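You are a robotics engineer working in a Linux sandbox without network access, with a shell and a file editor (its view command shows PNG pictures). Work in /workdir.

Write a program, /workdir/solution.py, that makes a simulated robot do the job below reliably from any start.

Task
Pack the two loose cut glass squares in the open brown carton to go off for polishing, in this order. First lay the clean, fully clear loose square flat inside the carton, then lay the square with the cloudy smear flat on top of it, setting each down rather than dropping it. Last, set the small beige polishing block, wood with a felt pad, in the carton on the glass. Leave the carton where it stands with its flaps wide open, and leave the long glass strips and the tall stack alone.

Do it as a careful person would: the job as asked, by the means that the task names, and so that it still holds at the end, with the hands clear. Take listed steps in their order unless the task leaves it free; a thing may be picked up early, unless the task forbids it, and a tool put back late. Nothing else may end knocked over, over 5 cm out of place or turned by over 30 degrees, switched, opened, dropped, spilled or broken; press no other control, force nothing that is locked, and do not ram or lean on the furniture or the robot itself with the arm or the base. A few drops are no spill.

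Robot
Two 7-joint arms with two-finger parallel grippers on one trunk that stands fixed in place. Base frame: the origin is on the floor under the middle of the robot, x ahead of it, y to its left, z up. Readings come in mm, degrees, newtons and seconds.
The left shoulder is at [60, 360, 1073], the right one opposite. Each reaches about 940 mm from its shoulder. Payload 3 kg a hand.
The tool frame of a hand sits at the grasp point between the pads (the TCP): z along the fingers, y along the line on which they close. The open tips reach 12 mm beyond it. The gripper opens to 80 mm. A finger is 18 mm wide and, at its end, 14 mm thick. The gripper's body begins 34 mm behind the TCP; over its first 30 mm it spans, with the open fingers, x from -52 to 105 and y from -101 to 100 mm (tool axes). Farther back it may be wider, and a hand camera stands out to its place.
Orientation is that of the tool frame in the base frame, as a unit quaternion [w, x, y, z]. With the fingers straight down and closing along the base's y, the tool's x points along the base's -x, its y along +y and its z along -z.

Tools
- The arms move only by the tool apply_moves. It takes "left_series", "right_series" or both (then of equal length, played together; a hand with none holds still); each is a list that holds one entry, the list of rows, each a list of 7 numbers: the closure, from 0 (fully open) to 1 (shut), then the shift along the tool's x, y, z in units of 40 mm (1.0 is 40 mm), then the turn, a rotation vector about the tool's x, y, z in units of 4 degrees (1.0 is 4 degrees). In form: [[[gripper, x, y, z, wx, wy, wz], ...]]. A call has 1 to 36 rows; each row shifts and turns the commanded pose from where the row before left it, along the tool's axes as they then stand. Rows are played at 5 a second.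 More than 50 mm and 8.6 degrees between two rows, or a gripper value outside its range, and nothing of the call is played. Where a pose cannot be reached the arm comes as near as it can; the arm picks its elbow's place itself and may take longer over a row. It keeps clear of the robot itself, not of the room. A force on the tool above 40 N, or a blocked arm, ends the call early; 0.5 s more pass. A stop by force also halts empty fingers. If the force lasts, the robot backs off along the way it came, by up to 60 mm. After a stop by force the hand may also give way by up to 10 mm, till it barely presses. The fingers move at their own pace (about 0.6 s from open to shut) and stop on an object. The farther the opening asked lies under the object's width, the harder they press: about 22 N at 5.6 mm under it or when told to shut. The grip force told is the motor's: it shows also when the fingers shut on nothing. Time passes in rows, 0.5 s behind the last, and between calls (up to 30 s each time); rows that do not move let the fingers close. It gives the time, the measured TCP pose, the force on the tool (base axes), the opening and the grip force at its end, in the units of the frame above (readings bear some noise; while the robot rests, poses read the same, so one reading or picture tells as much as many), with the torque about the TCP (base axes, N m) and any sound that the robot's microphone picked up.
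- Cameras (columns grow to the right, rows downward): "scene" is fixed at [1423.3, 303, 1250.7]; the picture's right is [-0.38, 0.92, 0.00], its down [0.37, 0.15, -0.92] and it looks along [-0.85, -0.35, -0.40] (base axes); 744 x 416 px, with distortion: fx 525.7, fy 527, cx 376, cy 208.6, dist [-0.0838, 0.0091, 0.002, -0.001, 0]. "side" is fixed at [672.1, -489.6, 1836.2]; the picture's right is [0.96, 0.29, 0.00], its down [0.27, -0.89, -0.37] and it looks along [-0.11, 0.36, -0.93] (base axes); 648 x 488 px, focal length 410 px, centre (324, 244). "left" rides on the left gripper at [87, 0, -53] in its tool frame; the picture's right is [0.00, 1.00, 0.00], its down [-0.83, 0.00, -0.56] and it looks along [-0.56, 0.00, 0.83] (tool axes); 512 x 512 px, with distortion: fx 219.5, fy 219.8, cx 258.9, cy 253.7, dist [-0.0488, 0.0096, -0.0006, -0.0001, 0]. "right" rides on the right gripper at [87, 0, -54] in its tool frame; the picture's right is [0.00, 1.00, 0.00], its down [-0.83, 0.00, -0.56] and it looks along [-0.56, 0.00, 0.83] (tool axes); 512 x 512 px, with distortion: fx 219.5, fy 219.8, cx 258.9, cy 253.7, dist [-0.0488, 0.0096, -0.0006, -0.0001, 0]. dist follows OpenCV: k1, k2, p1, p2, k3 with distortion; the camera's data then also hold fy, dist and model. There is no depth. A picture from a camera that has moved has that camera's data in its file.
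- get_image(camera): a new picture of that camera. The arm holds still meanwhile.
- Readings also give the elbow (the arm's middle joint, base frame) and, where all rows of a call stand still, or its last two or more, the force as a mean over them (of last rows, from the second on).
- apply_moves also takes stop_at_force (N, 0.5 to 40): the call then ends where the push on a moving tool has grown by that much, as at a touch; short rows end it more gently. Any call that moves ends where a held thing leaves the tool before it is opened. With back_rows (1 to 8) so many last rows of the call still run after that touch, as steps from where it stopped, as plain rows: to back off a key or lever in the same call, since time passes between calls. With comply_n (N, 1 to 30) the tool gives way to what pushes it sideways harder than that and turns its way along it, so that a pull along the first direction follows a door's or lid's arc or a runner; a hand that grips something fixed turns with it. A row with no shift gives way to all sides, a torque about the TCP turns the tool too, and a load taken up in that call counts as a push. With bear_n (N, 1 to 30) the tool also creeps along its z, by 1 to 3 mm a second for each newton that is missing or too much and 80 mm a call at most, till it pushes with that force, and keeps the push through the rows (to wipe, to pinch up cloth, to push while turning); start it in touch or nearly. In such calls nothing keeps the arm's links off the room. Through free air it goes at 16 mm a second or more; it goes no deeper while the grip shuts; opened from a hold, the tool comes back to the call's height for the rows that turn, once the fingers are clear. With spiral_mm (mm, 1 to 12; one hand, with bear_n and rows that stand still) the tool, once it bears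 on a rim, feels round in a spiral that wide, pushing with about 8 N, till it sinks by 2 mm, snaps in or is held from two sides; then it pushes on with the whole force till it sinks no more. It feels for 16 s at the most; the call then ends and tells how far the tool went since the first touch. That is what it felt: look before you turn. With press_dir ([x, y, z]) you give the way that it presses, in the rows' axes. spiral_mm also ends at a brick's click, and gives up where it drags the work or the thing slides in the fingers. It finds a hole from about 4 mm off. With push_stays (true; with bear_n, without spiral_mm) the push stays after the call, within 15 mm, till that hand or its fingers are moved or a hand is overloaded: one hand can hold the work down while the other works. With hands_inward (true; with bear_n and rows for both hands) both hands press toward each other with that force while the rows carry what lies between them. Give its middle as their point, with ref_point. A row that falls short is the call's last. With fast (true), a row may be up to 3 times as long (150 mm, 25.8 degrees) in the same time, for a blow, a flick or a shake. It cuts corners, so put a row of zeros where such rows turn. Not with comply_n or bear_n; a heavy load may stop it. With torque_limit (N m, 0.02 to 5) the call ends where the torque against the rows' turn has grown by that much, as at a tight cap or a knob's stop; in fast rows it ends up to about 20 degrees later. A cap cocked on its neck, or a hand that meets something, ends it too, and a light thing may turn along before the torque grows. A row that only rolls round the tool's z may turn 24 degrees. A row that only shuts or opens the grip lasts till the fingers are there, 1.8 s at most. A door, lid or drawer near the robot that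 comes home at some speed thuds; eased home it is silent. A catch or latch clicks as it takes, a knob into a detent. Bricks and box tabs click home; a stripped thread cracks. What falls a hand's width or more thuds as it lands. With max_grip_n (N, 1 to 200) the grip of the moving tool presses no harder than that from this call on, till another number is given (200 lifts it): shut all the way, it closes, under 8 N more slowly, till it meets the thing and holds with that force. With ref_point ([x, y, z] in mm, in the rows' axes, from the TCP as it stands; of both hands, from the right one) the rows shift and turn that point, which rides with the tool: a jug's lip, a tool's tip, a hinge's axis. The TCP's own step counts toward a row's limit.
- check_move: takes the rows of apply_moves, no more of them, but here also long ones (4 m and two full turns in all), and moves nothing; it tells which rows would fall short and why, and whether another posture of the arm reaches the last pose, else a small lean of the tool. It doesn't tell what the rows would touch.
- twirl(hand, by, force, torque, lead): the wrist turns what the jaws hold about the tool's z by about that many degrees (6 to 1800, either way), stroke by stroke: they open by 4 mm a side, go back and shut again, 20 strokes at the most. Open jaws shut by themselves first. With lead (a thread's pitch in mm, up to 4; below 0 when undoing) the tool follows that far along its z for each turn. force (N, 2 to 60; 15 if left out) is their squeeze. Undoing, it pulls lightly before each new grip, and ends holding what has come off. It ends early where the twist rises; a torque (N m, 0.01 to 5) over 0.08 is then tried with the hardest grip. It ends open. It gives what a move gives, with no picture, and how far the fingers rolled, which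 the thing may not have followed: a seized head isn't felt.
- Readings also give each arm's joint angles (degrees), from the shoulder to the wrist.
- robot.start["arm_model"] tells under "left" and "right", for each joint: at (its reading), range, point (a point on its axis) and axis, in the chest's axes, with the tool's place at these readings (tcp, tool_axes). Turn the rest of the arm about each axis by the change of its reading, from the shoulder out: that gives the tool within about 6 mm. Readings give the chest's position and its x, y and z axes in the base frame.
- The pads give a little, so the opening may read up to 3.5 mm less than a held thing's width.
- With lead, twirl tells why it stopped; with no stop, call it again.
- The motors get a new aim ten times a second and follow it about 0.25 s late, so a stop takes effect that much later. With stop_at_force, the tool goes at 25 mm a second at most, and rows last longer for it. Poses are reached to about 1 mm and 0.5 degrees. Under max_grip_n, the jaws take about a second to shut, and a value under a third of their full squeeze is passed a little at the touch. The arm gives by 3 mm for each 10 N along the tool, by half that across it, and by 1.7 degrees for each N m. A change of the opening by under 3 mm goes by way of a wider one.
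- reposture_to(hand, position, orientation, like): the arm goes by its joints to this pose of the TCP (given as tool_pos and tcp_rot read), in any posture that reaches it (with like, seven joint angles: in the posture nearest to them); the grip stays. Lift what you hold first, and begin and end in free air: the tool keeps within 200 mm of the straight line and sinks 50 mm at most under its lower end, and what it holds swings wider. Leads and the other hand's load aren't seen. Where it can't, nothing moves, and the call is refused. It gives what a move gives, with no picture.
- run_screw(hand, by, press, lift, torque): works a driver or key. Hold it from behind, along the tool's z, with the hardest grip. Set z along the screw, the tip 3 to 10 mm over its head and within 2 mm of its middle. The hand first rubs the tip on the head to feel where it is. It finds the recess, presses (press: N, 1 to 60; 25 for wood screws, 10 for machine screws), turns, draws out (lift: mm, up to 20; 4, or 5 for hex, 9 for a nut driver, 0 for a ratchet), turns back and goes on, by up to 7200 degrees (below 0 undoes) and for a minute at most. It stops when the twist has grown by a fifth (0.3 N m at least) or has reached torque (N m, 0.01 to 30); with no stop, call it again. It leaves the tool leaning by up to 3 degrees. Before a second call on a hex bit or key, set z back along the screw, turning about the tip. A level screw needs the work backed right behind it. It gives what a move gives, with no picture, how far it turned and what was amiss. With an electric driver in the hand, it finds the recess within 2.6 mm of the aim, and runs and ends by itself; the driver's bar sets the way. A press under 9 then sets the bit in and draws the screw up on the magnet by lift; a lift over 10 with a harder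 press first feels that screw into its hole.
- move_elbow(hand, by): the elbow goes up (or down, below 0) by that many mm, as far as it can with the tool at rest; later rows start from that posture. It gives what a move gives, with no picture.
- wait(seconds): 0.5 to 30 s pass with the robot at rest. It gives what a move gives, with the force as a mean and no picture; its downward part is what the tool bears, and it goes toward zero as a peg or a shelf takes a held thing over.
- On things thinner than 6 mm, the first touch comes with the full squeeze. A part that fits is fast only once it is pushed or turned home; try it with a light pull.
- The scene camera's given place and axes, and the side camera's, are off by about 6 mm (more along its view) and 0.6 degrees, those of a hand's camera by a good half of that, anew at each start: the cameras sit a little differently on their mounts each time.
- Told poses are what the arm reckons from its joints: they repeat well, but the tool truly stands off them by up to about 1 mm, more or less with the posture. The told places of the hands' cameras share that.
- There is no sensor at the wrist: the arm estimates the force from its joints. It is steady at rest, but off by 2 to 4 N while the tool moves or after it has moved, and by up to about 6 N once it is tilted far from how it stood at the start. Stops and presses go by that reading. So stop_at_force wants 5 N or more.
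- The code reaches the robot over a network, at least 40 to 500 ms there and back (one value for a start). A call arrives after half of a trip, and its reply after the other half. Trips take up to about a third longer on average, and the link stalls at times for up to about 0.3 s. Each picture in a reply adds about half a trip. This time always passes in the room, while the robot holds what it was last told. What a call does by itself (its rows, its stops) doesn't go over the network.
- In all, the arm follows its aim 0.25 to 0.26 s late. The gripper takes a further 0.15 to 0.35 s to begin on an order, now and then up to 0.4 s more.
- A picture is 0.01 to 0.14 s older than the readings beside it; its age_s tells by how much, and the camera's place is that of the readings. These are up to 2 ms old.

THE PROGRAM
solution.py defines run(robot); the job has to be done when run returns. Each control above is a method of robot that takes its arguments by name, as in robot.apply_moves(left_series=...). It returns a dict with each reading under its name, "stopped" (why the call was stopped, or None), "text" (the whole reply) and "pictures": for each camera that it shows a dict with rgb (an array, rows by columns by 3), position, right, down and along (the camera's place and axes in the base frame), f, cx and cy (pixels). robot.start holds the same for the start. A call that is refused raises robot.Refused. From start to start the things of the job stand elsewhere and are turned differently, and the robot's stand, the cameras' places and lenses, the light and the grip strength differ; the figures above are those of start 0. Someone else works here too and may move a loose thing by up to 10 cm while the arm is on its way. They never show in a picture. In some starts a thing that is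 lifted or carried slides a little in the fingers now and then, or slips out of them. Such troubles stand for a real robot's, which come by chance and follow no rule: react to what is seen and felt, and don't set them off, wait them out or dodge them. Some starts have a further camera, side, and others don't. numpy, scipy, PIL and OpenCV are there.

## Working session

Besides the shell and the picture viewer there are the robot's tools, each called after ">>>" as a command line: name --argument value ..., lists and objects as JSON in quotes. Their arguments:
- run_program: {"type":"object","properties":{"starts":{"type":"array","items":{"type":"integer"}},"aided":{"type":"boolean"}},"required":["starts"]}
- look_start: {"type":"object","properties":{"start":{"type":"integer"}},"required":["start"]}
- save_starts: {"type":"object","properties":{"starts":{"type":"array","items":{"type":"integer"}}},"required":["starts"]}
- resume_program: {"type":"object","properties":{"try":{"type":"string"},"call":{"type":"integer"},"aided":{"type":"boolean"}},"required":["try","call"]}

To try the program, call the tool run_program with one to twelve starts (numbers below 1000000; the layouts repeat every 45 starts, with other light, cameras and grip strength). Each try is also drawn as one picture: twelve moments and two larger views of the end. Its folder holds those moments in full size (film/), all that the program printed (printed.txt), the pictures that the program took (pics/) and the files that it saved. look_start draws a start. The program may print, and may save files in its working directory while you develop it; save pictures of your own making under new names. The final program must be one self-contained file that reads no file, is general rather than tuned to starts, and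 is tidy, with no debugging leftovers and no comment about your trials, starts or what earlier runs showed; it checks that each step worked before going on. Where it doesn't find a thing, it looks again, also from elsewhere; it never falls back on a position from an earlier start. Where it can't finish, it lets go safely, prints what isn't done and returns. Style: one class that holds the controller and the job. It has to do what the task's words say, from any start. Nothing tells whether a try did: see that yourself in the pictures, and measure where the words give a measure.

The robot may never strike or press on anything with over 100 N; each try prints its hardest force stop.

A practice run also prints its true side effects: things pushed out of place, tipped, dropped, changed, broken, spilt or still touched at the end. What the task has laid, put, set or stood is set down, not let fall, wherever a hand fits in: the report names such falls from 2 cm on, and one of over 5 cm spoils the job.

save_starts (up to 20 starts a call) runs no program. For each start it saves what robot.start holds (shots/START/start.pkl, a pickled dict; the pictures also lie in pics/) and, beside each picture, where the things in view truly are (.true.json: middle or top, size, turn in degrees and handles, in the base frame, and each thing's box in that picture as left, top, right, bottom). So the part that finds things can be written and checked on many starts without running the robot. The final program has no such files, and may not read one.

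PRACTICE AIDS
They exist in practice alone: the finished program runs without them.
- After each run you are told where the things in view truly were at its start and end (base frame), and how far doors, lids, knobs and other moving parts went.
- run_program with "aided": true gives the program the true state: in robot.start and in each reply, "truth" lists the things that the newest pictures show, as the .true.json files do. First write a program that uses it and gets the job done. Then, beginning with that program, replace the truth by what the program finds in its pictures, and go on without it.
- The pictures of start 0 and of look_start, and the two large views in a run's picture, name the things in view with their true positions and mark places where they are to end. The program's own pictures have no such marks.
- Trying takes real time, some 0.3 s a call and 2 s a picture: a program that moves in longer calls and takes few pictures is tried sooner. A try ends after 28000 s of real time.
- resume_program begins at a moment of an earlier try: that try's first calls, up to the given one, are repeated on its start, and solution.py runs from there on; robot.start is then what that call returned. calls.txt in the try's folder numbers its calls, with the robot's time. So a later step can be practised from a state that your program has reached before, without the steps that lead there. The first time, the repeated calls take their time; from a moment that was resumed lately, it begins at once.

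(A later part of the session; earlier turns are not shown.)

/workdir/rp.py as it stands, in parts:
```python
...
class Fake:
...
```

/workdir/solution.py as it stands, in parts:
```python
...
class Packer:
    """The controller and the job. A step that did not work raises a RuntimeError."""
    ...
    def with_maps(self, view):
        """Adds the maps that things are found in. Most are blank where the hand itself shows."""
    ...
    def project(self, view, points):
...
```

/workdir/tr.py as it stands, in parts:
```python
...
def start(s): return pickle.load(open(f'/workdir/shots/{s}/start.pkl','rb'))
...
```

>>> run_program --starts '[146,200,201,202,203,204,205,206,207,208,209,211]' --aided true

```text
start 146: the program ran to its end; ended at 315 s after 129 calls; force stops 0; side effects: wiper pad tipped; wiper pad was dropped, not set down; felt polishing block was let fall 7 cm into its place; picture: runs/047_start146/film.png
truly, at the start (base frame, mm): single glass square middle [761.0, -111.0, 802.0], turned 14.0 degrees; small carton top [931.0, 441.0, 804.0], turned 136.0 degrees; smeared glass square middle [631.0, -364.0, 802.0], turned -79.0 degrees; felt polishing block middle [716.0, 541.0, 815.0], turned 12.0 degrees; first square of the left glass strip middle [806.0, -288.0, 802.0], turned -90.0 degrees; first square of the middle glass strip middle [806.0, -398.0, 802.0], turned -90.0 degrees; first square of the single glass strip middle [553.0, 53.0, 802.0], turned -91.0 degrees; second square of the single glass strip middle [661.0, 51.0, 802.0], turned -91.0 degrees; second square of the left glass strip middle [915.0, -288.0, 802.0], turned -90.0 degrees; third square of the single glass strip middle [770.0, 49.0,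 802.0], turned -91.0 degrees
truly, at the end (base frame, mm): single glass square middle [944.0, 429.0, 806.0], turned -43.0 degrees; small carton top [932.0, 439.0, 804.0], turned 137.0 degrees; smeared glass square middle [943.0, 428.0, 811.0], turned -133.0 degrees; felt polishing block middle [823.0, 496.0, 848.0], turned -86.0 degrees; carton back flap middle [867.0, 368.0, 886.0], turned to 150.0 degrees (shut 0.0, open 150.0); carton front flap middle [997.0, 510.0, 886.0], turned to 150.0 degrees (shut 0.0, open 150.0); small carton middle [932.0, 439.0, 835.0], turned 137.0 degrees; top square of the stack middle [925.0, 715.0, 973.0], turned -89.0 degrees; stacked glass square middle [927.0, 715.0, 968.0], turned -90.0 degrees; stacked glass square middle [924.0, 717.0, 963.0], turned -90.0 degrees; stacked glass square middle [924.0, 714.0, 953.0], turned -89.0 degrees; stacked glass square middle [924.0, 716.0, 958.0], turned -90.0 degrees; stacked glass square middle [924.0, 715.0, 948.0], turned -89.0 degrees; stacked glass square middle [924.0, 715.0, 943.0], turned -89.0 degrees; stacked glass square middle [922.0, 715.0, 938.0], turned -89.0 degrees; stacked glass square middle [923.0, 715.0, 933.0], turned -89.0 degrees
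truly, parts that move: carton back flap turns from 0 (shut) to 150 (open) degrees: 150 at the start, 150 to 150 on the way, 150 at the end; carton front flap turns from 0 (shut) to 150 (open) degrees: 150 at the start, 150 to 150 on the way, 150 at the end

start 200: the program ran to its end; ended at 331 s after 137 calls; force stops 0; side effects: wiper pad tipped; wiper pad was dropped, not set down; felt polishing block was let fall 13 cm into its place; picture: runs/047_start200/film.png
truly, at the start (base frame, mm): single glass square middle [687.0, -214.0, 802.0], turned 151.0 degrees; small carton top [897.0, 243.0, 804.0], turned -141.0 degrees; smeared glass square middle [735.0, -477.0, 802.0], turned 86.0 degrees; felt polishing block middle [964.0, 420.0, 815.0], turned -17.0 degrees; first square of the single glass strip middle [602.0, 3.0, 802.0], turned -91.0 degrees; second square of the single glass strip middle [711.0, 1.0, 802.0], turned -91.0 degrees; carton front flap middle [836.0, 318.0, 886.0], turned to 150.0 degrees (shut 0.0, open 150.0); third square of the single glass strip middle [820.0, -1.0, 802.0], turned -91.0 degrees
truly, at the end (base frame, mm): single glass square middle [909.0, 253.0, 806.0], turned -141.0 degrees; small carton top [897.0, 243.0, 804.0], turned -141.0 degrees; smeared glass square middle [907.0, 254.0, 811.0], turned 129.0 degrees; felt polishing block middle [832.0, 501.0, 815.0], turned 99.0 degrees; top square of the stack middle [975.0, 666.0, 973.0], turned -89.0 degrees; stacked glass square middle [977.0, 665.0, 968.0], turned -90.0 degrees; carton front flap middle [836.0, 318.0, 886.0], turned to 150.0 degrees (shut 0.0, open 150.0); stacked glass square middle [974.0, 667.0, 963.0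], turned -90.0 degrees; stacked glass square middle [974.0, 666.0, 958.0], turned -90.0 degrees; stacked glass square middle [974.0, 664.0, 953.0], turned -89.0 degrees; stacked glass square middle [974.0, 665.0, 948.0], turned -89.0 degrees; stacked glass square middle [974.0, 666.0, 943.0], turned -89.0 degrees; stacked glass square middle [972.0, 665.0, 938.0], turned -89.0 degrees; stacked glass square middle [973.0, 666.0, 933.0], turned -89.0 degrees; tenth square from the top of the stack middle [973.0, 666.0, 928.0], turned -89.0 degrees; stacked glass square middle [972.0, 665.0, 923.0], turned -89.0 degrees
truly, parts that move: carton front flap turns from 0 (shut) to 150 (open) degrees: 150 at the start, 150 to 150 on the way, 150 at the end; carton back flap turns from 0 (shut) to 150 (open) degrees: 150 at the start, 150 to 150 on the way, 150 at the end

start 201: the program ran to its end; ended at 308 s after 137 calls; force stops 0; side effects: wiper pad tipped; wiper pad was dropped, not set down; felt polishing block was let fall 9 cm into its place; picture: runs/047_start201/film.png
truly, at the start (base frame, mm): single glass square middle [605.0, -219.0, 802.0], turned 35.0 degrees; small carton top [929.0, 244.0, 804.0], turned -133.0 degrees; smeared glass square middle [676.0, -448.0, 802.0], turned -57.0 degrees; felt polishing block middle [708.0, 344.0, 815.0], turned -86.0 degrees; carton front flap middle [858.0, 309.0, 886.0], turned to 150.0 degrees (shut 0.0, open 150.0); first square of the single glass strip middle [552.0, 3.0, 802.0], turned -91.0 degrees; first square of the left glass strip middle [806.0, -338.0, 802.0], turned -90.0 degrees; second square of the single glass strip middle [661.0, 1.0, 802.0], turned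 -91.0 degrees; small carton middle [929.0, 244.0, 835.0], turned -133.0 degrees; first square of the middle glass strip middle [806.0, -448.0, 802.0], turned -90.0 degrees; third square of the single glass strip middle [770.0, -1.0, 802.0], turned -91.0 degrees; carton back flap middle [1000.0, 179.0, 886.0], turned to 150.0 degrees (shut 0.0, open 150.0)
truly, at the end (base frame, mm): single glass square middle [940.0, 256.0, 806.0], turned 47.0 degrees; small carton top [929.0, 245.0, 804.0], turned -133.0 degrees; smeared glass square middle [939.0, 256.0, 811.0], turned -43.0 degrees; felt polishing block middle [954.0, 257.0, 855.0], turned 30.0 degrees; carton front flap middle [859.0, 310.0, 886.0], turned to 150.0 degrees (shut 0.0, open 150.0); carton back flap middle [1000.0, 179.0, 886.0], turned to 150.0 degrees (shut 0.0, open 150.0); small carton middle [929.0, 245.0, 835.0], turned -133.0 degrees; fourth square of the single glass strip middle [879.0, -2.0, 802.0], turned -91.0 degrees; third square of the single glass strip middle [770.0, -1.0, 802.0], turned -91.0 degrees; fifth square of the single glass strip middle [988.0, -4.0, 802.0], turned -91.0 degrees; second square of the single glass strip middle [661.0, 1.0, 802.0], turned -91.0 degrees; sixth square of the single glass strip middle [1097.0, -5.0, 802.0], turned -91.0 degrees; first square of the right glass strip middle [807.0, -558.0, 802.0], turned -90.0 degrees; first square of the middle glass strip middle [806.0, -448.0, 802.0], turned -90.0 degrees; stacked glass square middle [917.0, 666.0, 836.0], turned -87.0 degrees; stacked glass square middle [917.0, 665.0, 826.0], turned -88.0 degrees
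truly, parts that move: carton front flap turns from 0 (shut) to 150 (open) degrees: 150 at the start, 150 to 150 on the way, 150 at the end; carton back flap turns from 0 (shut) to 150 (open) degrees: 150 at the start, 150 to 150 on the way, 150 at the end

start 202: the program ran to its end; ended at 298 s after 135 calls; force stops 0; side effects: wiper pad tipped; wiper pad was dropped, not set down; felt polishing block was let fall 6 cm into its place; picture: runs/047_start202/film.png
truly, at the start (base frame, mm): single glass square middle [800.0, -144.0, 802.0], turned -29.0 degrees; small carton top [674.0, 172.0, 804.0], turned 28.0 degrees; smeared glass square middle [617.0, -409.0, 802.0], turned -28.0 degrees; felt polishing block middle [757.0, 332.0, 815.0], turned 0.0 degrees; carton back flap middle [628.0, 257.0, 886.0], turned to 150.0 degrees (shut 0.0, open 150.0); small carton middle [674.0, 172.0, 835.0], turned 28.0 degrees; carton front flap middle [720.0, 87.0, 886.0], turned to 150.0 degrees (shut 0.0, open 150.0); first square of the single glass strip middle [602.0, 3.0, 802.0], turned -91.0 degrees; second square of the single glass strip middle [711.0, 1.0, 802.0], turned -91.0 degrees
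truly, at the end (base frame, mm): single glass square middle [690.0, 178.0, 806.0], turned 28.0 degrees; small carton top [675.0, 173.0, 804.0], turned 28.0 degrees; smeared glass square middle [688.0, 180.0, 811.0], turned 28.0 degrees; felt polishing block middle [776.0, 255.0, 845.0], turned -143.0 degrees; carton back flap middle [630.0, 258.0, 886.0], turned to 150.0 degrees (shut 0.0, open 150.0); carton front flap middle [721.0, 88.0, 886.0], turned to 150.0 degrees (shut 0.0, open 150.0); small carton middle [675.0, 173.0, 835.0], turned 28.0 degrees; third square of the single glass strip middle [820.0, -1.0, 802.0], turned -91.0 degrees; second square of the single glass strip middle [711.0, 1.0, 802.0], turned -91.0 degrees; fourth square of the single glass strip middle [929.0, -2.0, 802.0], turned -91.0 degrees; first square of the single glass strip middle [602.0, 3.0, 802.0], turned -91.0 degrees; fifth square of the single glass strip middle [1038.0, -4.0, 802.0], turned -91.0 degrees
truly, parts that move: carton back flap turns from 0 (shut) to 150 (open) degrees: 150 at the start, 150 to 150 on the way, 150 at the end; carton front flap turns from 0 (shut) to 150 (open) degrees: 150 at the start, 150 to 150 on the way, 150 at the end

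start 203: the program ran to its end; ended at 321 s after 135 calls; force stops 0; side effects: wiper pad tipped; wiper pad was dropped, not set down; felt polishing block was let fall 15 cm into its place; picture: runs/047_start203/film.png
truly, at the start (base frame, mm): single glass square middle [611.0, -194.0, 802.0], turned 144.0 degrees; small carton top [897.0, 127.0, 804.0], turned -6.0 degrees; smeared glass square middle [653.0, -417.0, 802.0], turned -48.0 degrees; felt polishing block middle [867.0, 435.0, 815.0], turned -30.0 degrees; first square of the single glass strip middle [602.0, -47.0, 802.0], turned -91.0 degrees; second square of the single glass strip middle [711.0, -49.0, 802.0], turned -91.0 degrees; third square of the single glass strip middle [820.0, -51.0, 802.0], turned -91.0 degrees; first square of the left glass strip middle [856.0, -388.0, 802.0], turned -90.0 degrees; carton front flap middle [887.0, 31.0, 886.0], turned to 150.0 degrees (shut 0.0, open 150.0)
truly, at the end (base frame, mm): single glass square middle [913.0, 125.0, 806.0], turned 174.0 degrees; small carton top [898.0, 127.0, 804.0], turned -6.0 degrees; smeared glass square middle [914.0, 125.0, 811.0], turned -6.0 degrees; felt polishing block middle [751.0, 253.0, 815.0], turned 64.0 degrees; carton back flap middle [908.0, 223.0, 886.0], turned to 150.0 degrees (shut 0.0, open 150.0); small carton middle [898.0, 127.0, 835.0], turned -6.0 degrees; carton front flap middle [888.0, 31.0, 886.0], turned to 150.0 degrees (shut 0.0, open 150.0); second square of the single glass strip middle [711.0, -49.0, 802.0], turned -91.0 degrees; third square of the single glass strip middle [820.0, -51.0, 802.0], turned -91.0 degrees; first square of the single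 glass strip middle [602.0, -47.0, 802.0], turned -91.0 degrees; top square of the stack middle [975.0, 615.0, 973.0], turned -89.0 degrees; stacked glass square middle [977.0, 615.0, 968.0], turned -90.0 degrees; stacked glass square middle [974.0, 614.0, 953.0], turned -89.0 degrees; stacked glass square middle [974.0, 617.0, 963.0], turned -90.0 degrees; stacked glass square middle [974.0, 616.0, 958.0], turned -90.0 degrees; stacked glass square middle [974.0, 615.0, 948.0], turned -89.0 degrees
truly, parts that move: carton front flap turns from 0 (shut) to 150 (open) degrees: 150 at the start, 150 to 150 on the way, 150 at the end; carton back flap turns from 0 (shut) to 150 (open) degrees: 150 at the start, 150 to 150 on the way, 150 at the end

start 204: the program ran to its end; ended at 307 s after 121 calls; force stops 0; side effects: wiper pad tipped; wiper pad was dropped, not set down; felt polishing block was let fall 10 cm into its place; picture: runs/047_start204/film.png
truly, at the start (base frame, mm): single glass square middle [626.0, -222.0, 802.0], turned 178.0 degrees; small carton top [786.0, 133.0, 804.0], turned 20.0 degrees; smeared glass square middle [621.0, -564.0, 802.0], turned 0.0 degrees; felt polishing block middle [891.0, 331.0, 815.0], turned 19.0 degrees; carton back flap middle [753.0, 223.0, 886.0], turned to 150.0 degrees (shut 0.0, open 150.0); first square of the single glass strip middle [552.0, -47.0, 802.0], turned -91.0 degrees; first square of the left glass strip middle [806.0, -388.0, 802.0], turned -90.0 degrees; small carton middle [786.0, 133.0, 835.0], turned 20.0 degrees; carton front flap middle [819.0, 42.0, 886.0], turned to 150.0 degrees (shut 0.0, open 150.0); second square of the single glass strip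 middle [661.0, -49.0, 802.0], turned -91.0 degrees; first square of the middle glass strip middle [806.0, -498.0, 802.0], turned -90.0 degrees; third square of the single glass strip middle [770.0, -51.0, 802.0], turned -91.0 degrees; second square of the left glass strip middle [915.0, -388.0, 802.0], turned -90.0 degrees
truly, at the end (base frame, mm): single glass square middle [804.0, 138.0, 806.0], turned -160.0 degrees; small carton top [789.0, 134.0, 804.0], turned 20.0 degrees; smeared glass square middle [804.0, 136.0, 811.0], turned 20.0 degrees; felt polishing block middle [759.0, 153.0, 856.0], turned 111.0 degrees; carton back flap middle [756.0, 225.0, 886.0], turned to 150.0 degrees (shut 0.0, open 150.0); carton front flap middle [821.0, 44.0, 886.0], turned to 150.0 degrees (shut 0.0, open 150.0); small carton middle [789.0, 134.0, 835.0], turned 20.0 degrees; third square of the single glass strip middle [770.0, -51.0, 802.0], turned -91.0 degrees; second square of the single glass strip middle [661.0, -49.0, 802.0], turned -91.0 degrees; fourth square of the single glass strip middle [879.0, -52.0, 802.0], turned -91.0 degrees; first square of the single glass strip middle [552.0, -47.0, 802.0], turned -91.0 degrees; fifth square of the single glass strip middle [988.0, -54.0, 802.0], turned -91.0 degrees; first square of the middle glass strip middle [806.0, -498.0, 802.0], turned -90.0 degrees; first square of the right glass strip middle [807.0, -608.0, 802.0], turned -90.0 degrees; first square of the left glass strip middle [806.0, -388.0, 802.0], turned -90.0 degrees
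truly, parts that move: carton back flap turns from 0 (shut) to 150 (open) degrees: 150 at the start, 150 to 150 on the way, 150 at the end; carton front flap turns from 0 (shut) to 150 (open) degrees: 150 at the start, 150 to 150 on the way, 150 at the end

start 205: the program ran to its end; ended at 324 s after 129 calls; force stops 0; side effects: wiper pad tipped; wiper pad was dropped, not set down; felt polishing block was let fall 11 cm into its place; picture: runs/047_start205/film.png
truly, at the start (base frame, mm): single glass square middle [498.0, -273.0, 802.0], turned -173.0 degrees; small carton top [622.0, 236.0, 804.0], turned 110.0 degrees; smeared glass square middle [587.0, -542.0, 802.0], turned 113.0 degrees; felt polishing block middle [865.0, 532.0, 815.0], turned -134.0 degrees; carton back flap middle [531.0, 204.0, 886.0], turned to 150.0 degrees (shut 0.0, open 150.0); carton front flap middle [713.0, 268.0, 886.0], turned to 150.0 degrees (shut 0.0, open 150.0); small carton middle [622.0, 236.0, 835.0], turned 110.0 degrees; first square of the single glass strip middle [502.0, 3.0, 802.0], turned -91.0 degrees; second square of the single glass strip middle [611.0, 1.0, 802.0], turned -91.0 degrees; first square of the left glass strip middle [756.0, -338.0, 802.0], turned -90.0 degrees; third square of the single glass strip middle [720.0, -1.0, 802.0], turned -91.0 degrees; first square of the middle glass strip middle [756.0, -448.0, 802.0], turned -90.0 degrees; fourth square of the single glass strip middle [829.0, -2.0, 802.0], turned -91.0 degrees
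truly, at the end (base frame, mm): single glass square middle [614.0, 251.0, 806.0], turned -71.0 degrees; small carton top [621.0, 237.0, 804.0], turned 109.0 degrees; smeared glass square middle [618.0, 252.0, 811.0], turned -161.0 degrees; felt polishing block middle [753.0, 372.0, 827.0], turned -29.0 degrees; carton front flap middle [712.0, 269.0, 886.0], turned to 150.0 degrees (shut 0.0, open 150.0); small carton middle [621.0, 237.0, 835.0], turned 109.0 degrees; carton back flap middle [530.0, 205.0, 886.0], turned to 150.0 degrees (shut 0.0, open 150.0); top square of the stack middle [875.0, 665.0, 973.0], turned -89.0 degrees; stacked glass square middle [877.0, 665.0, 968.0], turned -90.0 degrees; stacked glass square middle [874.0, 664.0, 953.0], turned -89.0 degrees; stacked glass square middle [874.0, 667.0, 963.0], turned -90.0 degrees; stacked glass square middle [874.0, 666.0, 958.0], turned -90.0 degrees; stacked glass square middle [874.0, 665.0, 948.0], turned -89.0 degrees; stacked glass square middle [874.0, 665.0, 943.0], turned -89.0 degrees; stacked glass square middle [872.0, 665.0, 938.0], turned -89.0 degrees; stacked glass square middle [873.0, 665.0, 933.0], turned -89.0 degrees
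truly, parts that move: carton back flap turns from 0 (shut) to 150 (open) degrees: 150 at the start, 150 to 150 on the way, 150 at the end; carton front flap turns from 0 (shut) to 150 (open) degrees: 150 at the start, 150 to 150 on the way, 150 at the end

start 206: the program ran to its end; ended at 331 s after 137 calls; force stops 0; side effects: wiper pad tipped; wiper pad was dropped, not set down; felt polishing block was let fall 15 cm into its place; picture: runs/047_start206/film.png
truly, at the start (base frame, mm): single glass square middle [787.0, -167.0, 802.0], turned 117.0 degrees; small carton top [946.0, 251.0, 804.0], turned -109.0 degrees; smeared glass square middle [587.0, -360.0, 802.0], turned 92.0 degrees; felt polishing block middle [788.0, 291.0, 815.0], turned 128.0 degrees; first square of the single glass strip middle [552.0, 3.0, 802.0], turned -91.0 degrees; first square of the left glass strip middle [806.0, -338.0, 802.0], turned -90.0 degrees; second square of the single glass strip middle [661.0, 1.0, 802.0], turned -91.0 degrees; third square of the single glass strip middle [770.0, -1.0, 802.0], turned -91.0 degrees; first square of the middle glass strip middle [806.0, -448.0, 802.0], turned -90.0 degrees
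truly, at the end (base frame, mm): single glass square middle [951.0, 266.0, 806.0], turned 161.0 degrees; small carton top [946.0, 252.0, 804.0], turned -110.0 degrees; smeared glass square middle [952.0, 265.0, 811.0], turned 161.0 degrees; felt polishing block middle [754.0, 288.0, 815.0], turned 65.0 degrees; carton front flap middle [855.0, 284.0, 886.0], turned to 150.0 degrees (shut 0.0, open 150.0); small carton middle [946.0, 252.0, 835.0], turned -110.0 degrees; carton back flap middle [1037.0, 219.0, 886.0], turned to 150.0 degrees (shut 0.0, open 150.0); third square of the single glass strip middle [770.0, -1.0, 802.0], turned -91.0 degrees; second square of the single glass strip middle [661.0, 1.0, 802.0], turned -91.0 degrees; fourth square of the single glass strip middle [879.0, -2.0, 802.0], turned -91.0 degrees; top square of the stack middle [925.0, 665.0, 973.0], turned -89.0 degrees; first square of the single glass strip middle [552.0, 3.0, 802.0], turned -91.0 degrees; stacked glass square middle [927.0, 665.0, 968.0], turned -90.0 degrees; stacked glass square middle [924.0, 664.0, 953.0], turned -89.0 degrees; stacked glass square middle [924.0, 667.0, 963.0], turned -90.0 degrees; stacked glass square middle [924.0, 666.0, 958.0], turned -90.0 degrees
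truly, parts that move: carton front flap turns from 0 (shut) to 150 (open) degrees: 150 at the start, 150 to 150 on the way, 150 at the end; carton back flap turns from 0 (shut) to 150 (open) degrees: 150 at the start, 150 to 150 on the way, 150 at the end

start 207: the program ran to its end; ended at 316 s after 129 calls; force stops 0; side effects: wiper pad tipped; wiper pad was dropped, not set down; felt polishing block was let fall 8 cm into its place; picture: runs/047_start207/film.png
truly, at the start (base frame, mm): single glass square middle [613.0, -234.0, 802.0], turned 98.0 degrees; small carton top [792.0, 318.0, 804.0], turned 140.0 degrees; smeared glass square middle [675.0, -539.0, 802.0], turned -75.0 degrees; felt polishing block middle [711.0, 516.0, 815.0], turned -152.0 degrees; first square of the left glass strip middle [806.0, -338.0, 802.0], turned -90.0 degrees; carton back flap middle [730.0, 244.0, 886.0], turned to 150.0 degrees (shut 0.0, open 150.0); first square of the middle glass strip middle [806.0, -448.0, 802.0], turned -90.0 degrees; first square of the single glass strip middle [552.0, 3.0, 802.0], turned -91.0 degrees; second square of the left glass strip middle [915.0, -338.0, 802.0], turned -90.0 degrees; first square of the right glass strip middle [807.0, -558.0, 802.0], turned -90.0 degrees; second square of the middle glass strip middle [915.0, -447.0, 802.0], turned -90.0 degrees; second square of the single glass strip middle [661.0, 1.0, 802.0], turned -91.0 degrees; third square of the single glass strip middle [770.0, -1.0, 802.0], turned -91.0 degrees; small carton middle [792.0, 318.0, 835.0], turned 140.0 degrees
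truly, at the end (base frame, mm): single glass square middle [805.0, 307.0, 806.0], turned 50.0 degrees; small carton top [793.0, 317.0, 804.0], turned 140.0 degrees; smeared glass square middle [806.0, 308.0, 811.0], turned -130.0 degrees; felt polishing block middle [716.0, 421.0, 827.0], turned -98.0 degrees; carton front flap middle [855.0, 391.0, 886.0], turned to 150.0 degrees (shut 0.0, open 150.0); carton back flap middle [731.0, 243.0, 886.0], turned to 150.0 degrees (shut 0.0, open 150.0); small carton middle [793.0, 317.0, 835.0], turned 140.0 degrees; top square of the stack middle [925.0, 665.0, 973.0], turned -89.0 degrees; stacked glass square middle [927.0, 665.0, 968.0], turned -90.0 degrees; stacked glass square middle [924.0, 667.0, 963.0], turned -90.0 degrees; stacked glass square middle [924.0, 664.0, 953.0], turned -89.0 degrees; stacked glass square middle [924.0, 666.0, 958.0], turned -90.0 degrees; stacked glass square middle [924.0, 665.0, 948.0], turned -89.0 degrees; stacked glass square middle [922.0, 665.0, 938.0], turned -89.0 degrees; stacked glass square middle [924.0, 665.0, 943.0], turned -89.0 degrees; stacked glass square middle [923.0, 665.0, 933.0], turned -89.0 degrees
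truly, parts that move: carton back flap turns from 0 (shut) to 150 (open) degrees: 150 at the start, 150 to 150 on the way, 150 at the end; carton front flap turns from 0 (shut) to 150 (open) degrees: 150 at the start, 150 to 150 on the way, 150 at the end

start 208: the program ran to its end; ended at 347 s after 155 calls; force stops 0; side effects: wiper pad tipped; wiper pad was dropped, not set down; felt polishing block was let fall 8 cm into its place; picture: runs/047_start208/film.png
truly, at the start (base frame, mm): single glass square middle [574.0, -168.0, 802.0], turned -143.0 degrees; small carton top [884.0, 208.0, 804.0], turned -51.0 degrees; smeared glass square middle [665.0, -370.0, 802.0], turned 23.0 degrees; felt polishing block middle [827.0, 604.0, 815.0], turned -9.0 degrees; first square of the left glass strip middle [806.0, -288.0, 802.0], turned -90.0 degrees; carton front flap middle [809.0, 147.0, 886.0], turned to 150.0 degrees (shut 0.0, open 150.0); first square of the middle glass strip middle [806.0, -398.0, 802.0], turned -90.0 degrees; first square of the single glass strip middle [553.0, 53.0, 802.0], turned -91.0 degrees; second square of the left glass strip middle [915.0, -288.0, 802.0], turned -90.0 degrees; second square of the single glass strip middle [661.0, 51.0, 802.0], turned -91.0 degrees; first square of the right glass strip middle [807.0, -508.0, 802.0], turned -90.0 degrees; small carton middle [884.0, 208.0, 835.0], turned -51.0 degrees; second square of the middle glass strip middle [915.0, -397.0, 802.0], turned -90.0 degrees; third square of the single glass strip middle [770.0, 49.0, 802.0], turned -91.0 degrees; carton back flap middle [959.0, 268.0, 886.0], turned to 150.0 degrees (shut 0.0, open 150.0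)
truly, at the end (base frame, mm): single glass square middle [895.0, 194.0, 806.0], turned -140.0 degrees; small carton top [885.0, 205.0, 804.0], turned -50.0 degrees; smeared glass square middle [896.0, 193.0, 811.0], turned -50.0 degrees; felt polishing block middle [831.0, 329.0, 827.0], turned -101.0 degrees; carton back flap middle [960.0, 267.0, 886.0], turned to 150.0 degrees (shut 0.0, open 150.0); carton front flap middle [811.0, 144.0, 886.0], turned to 150.0 degrees (shut 0.0, open 150.0); small carton middle [885.0, 205.0, 835.0], turned -50.0 degrees; third square of the single glass strip middle [770.0, 49.0, 802.0], turned -91.0 degrees; fourth square of the single glass strip middle [879.0, 48.0, 802.0], turned -91.0 degrees; second square of the single glass strip middle [661.0, 51.0, 802.0], turned -91.0 degrees; top square of the stack middle [925.0, 715.0, 973.0], turned -89.0 degrees; stacked glass square middle [927.0, 715.0, 968.0], turned -90.0 degrees; stacked glass square middle [924.0, 714.0, 953.0], turned -89.0 degrees; fifth square of the single glass strip middle [988.0, 46.0, 802.0], turned -91.0 degrees; stacked glass square middle [924.0, 717.0, 963.0], turned -90.0 degrees; stacked glass square middle [924.0, 716.0, 958.0], turned -90.0 degrees
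truly, parts that move: carton front flap turns from 0 (shut) to 150 (open) degrees: 150 at the start, 150 to 150 on the way, 150 at the end; carton back flap turns from 0 (shut) to 150 (open) degrees: 150 at the start, 150 to 150 on the way, 150 at the end
A step failed: the left arm was stopped in row 20 (left hand): the held thing left the tool; the commanded pose is now the measured one.
A step failed: the left arm was stopped in row 7 (left hand): the held thing left the tool; the commanded pose is now the measured one.

start 209: the program ran to its end; ended at 299 s after 130 calls; force stops 0; side effects: wiper pad was dropped, not set down; felt polishing block was let fall 8 cm into its place; picture: runs/047_start209/film.png
truly, at the start (base frame, mm): single glass square middle [741.0, -160.0, 802.0], turned -36.0 degrees; small carton top [689.0, 197.0, 804.0], turned -144.0 degrees; smeared glass square middle [516.0, -492.0, 802.0], turned -143.0 degrees; felt polishing block middle [804.0, 393.0, 815.0], turned 84.0 degrees; carton front flap middle [633.0, 275.0, 886.0], turned to 150.0 degrees (shut 0.0, open 150.0); first square of the left glass strip middle [756.0, -338.0, 802.0], turned -90.0 degrees; carton back flap middle [746.0, 119.0, 886.0], turned to 150.0 degrees (shut 0.0, open 150.0); small carton middle [689.0, 197.0, 835.0], turned -144.0 degrees; second square of the single glass strip middle [611.0, 1.0, 802.0], turned -91.0 degrees; first square of the single glass strip middle [502.0, 3.0, 802.0], turned -91.0 degrees; first square of the middle glass strip middle [756.0, -448.0, 802.0], turned -90.0 degrees; third square of the single glass strip middle [720.0, -1.0, 802.0], turned -91.0 degrees; second square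 of the left glass strip middle [865.0, -338.0, 802.0], turned -90.0 degrees; second square of the middle glass strip middle [865.0, -447.0, 802.0], turned -90.0 degrees; fourth square of the single glass strip middle [829.0, -2.0, 802.0], turned -91.0 degrees; first square of the right glass strip middle [757.0, -558.0, 802.0], turned -90.0 degrees
truly, at the end (base frame, mm): single glass square middle [703.0, 205.0, 806.0], turned 36.0 degrees; small carton top [690.0, 197.0, 804.0], turned -144.0 degrees; smeared glass square middle [704.0, 205.0, 811.0], turned -144.0 degrees; felt polishing block middle [698.0, 192.0, 829.0], turned 126.0 degrees; carton back flap middle [746.0, 119.0, 886.0], turned to 150.0 degrees (shut 0.0, open 150.0); carton front flap middle [633.0, 275.0, 886.0], turned to 150.0 degrees (shut 0.0, open 150.0); small carton middle [690.0, 197.0, 835.0], turned -144.0 degrees; third square of the single glass strip middle [720.0, -1.0, 802.0], turned -91.0 degrees; second square of the single glass strip middle [611.0, 1.0, 802.0], turned -91.0 degrees; fourth square of the single glass strip middle [829.0, -2.0, 802.0], turned -91.0 degrees; first square of the single glass strip middle [502.0, 3.0, 802.0], turned -91.0 degrees; fifth square of the single glass strip middle [938.0, -4.0, 802.0], turned -91.0 degrees; first square of the right glass strip middle [757.0, -558.0, 802.0], turned -90.0 degrees; first square of the middle glass strip middle [756.0, -448.0, 802.0], turned -90.0 degrees; first square of the left glass strip middle [756.0, -338.0, 802.0], turned -90.0 degrees; first square of the short glass strip middle [774.0, -701.0, 802.0], turned -91.0 degrees
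truly, parts that move: carton front flap turns from 0 (shut) to 150 (open) degrees: 150 at the start, 150 to 150 on the way, 150 at the end; carton back flap turns from 0 (shut) to 150 (open) degrees: 150 at the start, 150 to 150 on the way, 150 at the end

start 211: the program ran to its end; ended at 335 s after 137 calls; force stops 0; side effects: wiper pad tipped; wiper pad was dropped, not set down; felt polishing block was let fall 9 cm into its place; picture: runs/047_start211/film.png
truly, at the start (base frame, mm): single glass square middle [598.0, -144.0, 802.0], turned -32.0 degrees; small carton top [583.0, 396.0, 804.0], turned -2.0 degrees; smeared glass square middle [551.0, -442.0, 802.0], turned 163.0 degrees; felt polishing block middle [844.0, 576.0, 815.0], turned -13.0 degrees; carton front flap middle [580.0, 300.0, 886.0], turned to 150.0 degrees (shut 0.0, open 150.0); small carton middle [583.0, 396.0, 835.0], turned -2.0 degrees; carton back flap middle [586.0, 492.0, 886.0], turned to 150.0 degrees (shut 0.0, open 150.0); first square of the single glass strip middle [502.0, 53.0, 802.0], turned -91.0 degrees; second square of the single glass strip middle [611.0, 51.0, 802.0], turned -91.0 degrees; third square of the single glass strip middle [720.0, 49.0, 802.0], turned -91.0 degrees; first square of the left glass strip middle [756.0, -288.0, 802.0], turned -90.0 degrees; fourth square of the single glass strip middle [829.0, 48.0, 802.0], turned -91.0 degrees
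truly, at the end (base frame, mm): single glass square middle [601.0, 394.0, 806.0], turned -2.0 degrees; small carton top [585.0, 396.0, 804.0], turned -2.0 degrees; smeared glass square middle [601.0, 395.0, 811.0], turned 178.0 degrees; felt polishing block middle [552.0, 380.0, 829.0], turned -93.0 degrees; carton front flap middle [582.0, 300.0, 886.0], turned to 150.0 degrees (shut 0.0, open 150.0); carton back flap middle [589.0, 493.0, 886.0], turned to 150.0 degrees (shut 0.0, open 150.0); small carton middle [585.0, 396.0, 835.0], turned -2.0 degrees; first square of the right glass strip middle [757.0, -508.0, 802.0], turned -90.0 degrees; first square of the middle glass strip middle [756.0, -398.0, 802.0], turned -90.0 degrees; first square of the single glass strip middle [502.0, 53.0, 802.0], turned -91.0 degrees; second square of the single glass strip middle [611.0, 51.0, 802.0], turned -91.0 degrees; first square of the short glass strip middle [774.0, -651.0, 802.0], turned -91.0 degrees; third square of the single glass strip middle [720.0, 49.0, 802.0], turned -91.0 degrees
truly, parts that move: carton front flap turns from 0 (shut) to 150 (open) degrees: 150 at the start, 150 to 150 on the way, 150 at the end; carton back flap turns from 0 (shut) to 150 (open) degrees: 150 at the start, 150 to 150 on the way, 150 at the end
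```

```bash
cd /workdir && grep -E "LANDED|A step|Stopped" runs/047_*/log.txt | cut -c6-190
```

```text
047_start146/log.txt:LANDED k 18 of 17 34 in carton frame [-118.9  -30.1   48. ] tilt 45 [800.0, 895.0] yaw -44 # 31 call 117
047_start200/log.txt:LANDED k 14 of 12 38 in carton frame [112.9 240.4  15. ] tilt 180 [800.0, 830.0] yaw 60 # 33 call 125
047_start201/log.txt:LANDED k 18 of 10 24 in carton frame [ 25.9 -10.2  55. ] tilt 138 [814.0, 896.0] yaw -17 # 33 call 125
047_start202/log.txt:LANDED k 13 of 10 26 in carton frame [127.7  24.4  45. ] tilt 90 [800.0, 890.0] yaw -171 # 33 call 123
047_start203/log.txt:LANDED k 21 of 19 30 in carton frame [-158.6  111.5   15. ] tilt 180 [800.0, 830.0] yaw 70 # 33 call 123
047_start204/log.txt:LANDED k 12 of 7 20 in carton frame [-22.7  26.8  56. ] tilt 45 [814.0, 899.0] yaw 92 # 29 call 109
047_start205/log.txt:LANDED k 18 of 18 31 in carton frame [-82.6 169.6  27. ] tilt 90 [800.0, 855.0] yaw 41 # 31 call 117
047_start206/log.txt:LANDED k 12 of 9 26 in carton frame [-28.6 193.2  15. ] tilt 180 [800.0, 830.0] yaw -5 # 33 call 125
047_start207/log.txt:LANDED k 16 of 15 39 in carton frame [-126.3   30.7   27. ] tilt 90 [800.0, 855.0] yaw -58 # 31 call 117
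047_start208/log.txt:A step failed: the left arm was stopped in row 20 (left hand): the held thing left the tool; the commanded pose is now the measured one.
047_start208/log.txt:A step failed: the left arm was stopped in row 7 (left hand): the held thing left the tool; the commanded pose is now the measured one.
047_start208/log.txt:LANDED k 19 of 19 33 in carton frame [-129.7   37.8   27. ] tilt 90 [800.0, 855.0] yaw -51 # 39 call 143
047_start209/log.txt:LANDED k 13 of 8 15 in carton frame [ 4.  -9.5 29. ] tilt 0 [814.0, 844.0] yaw 91 # 31 call 118
047_start211/log.txt:LANDED k 14 of 10 19 in carton frame [-33.1 -18.6  29. ] tilt 180 [814.0, 844.0] yaw -90 # 33 call 125
```

```bash
cd /workdir && cat > bv.py <<'EOF'
"""Views of the fallen block."""
import glob,pickle,sys,numpy as np,cv2
from rp import Fake
import solution as S
ST=pickle.load(open('shots/0/start.pkl','rb'))
def load(run,last=7):
    fs=sorted(glob.glob(f'runs/{run}/*.pkl'),key=lambda f:int(f.split('/')[-1].split('_')[0]))[-last:]
    ds=[pickle.load(open(f,'rb')) for f in fs]; P=S.Packer(Fake(ST))
    for k,x in ds[-1]['state'].items(): setattr(P,k,x)
    return P,[P.with_maps(dict(d,rgb=cv2.imdecode(d['png'],1))) for d in ds],ds[-1]['truth']['felt polishing block']
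RUNS=[f'047_start{n}' for n in (146,200,201,202,203,204,205,206,207,208,209,211)]
def crop(P,v,c,r=64,im=None):
    p=P.project(v,np.array(c)); im=v['rgb'][...,::-1] if im is None else im
    return cv2.resize(cv2.getRectSubPix(np.ascontiguousarray(im),(2*r,2*r),tuple(map(float,p))),(190,190))
if __name__=='__main__':
    rows=[]
    for run in RUNS:
        P,V,t=load(run); rows.append(np.hstack([crop(P,V[i],t['centre']) for i in (0,3,5,6)]))
    cv2.imwrite('v/a.png',np.hstack([np.vstack(rows[:6]),np.vstack(rows[6:])]))
EOF
python3 bv.py
```

```text
(no output)
```

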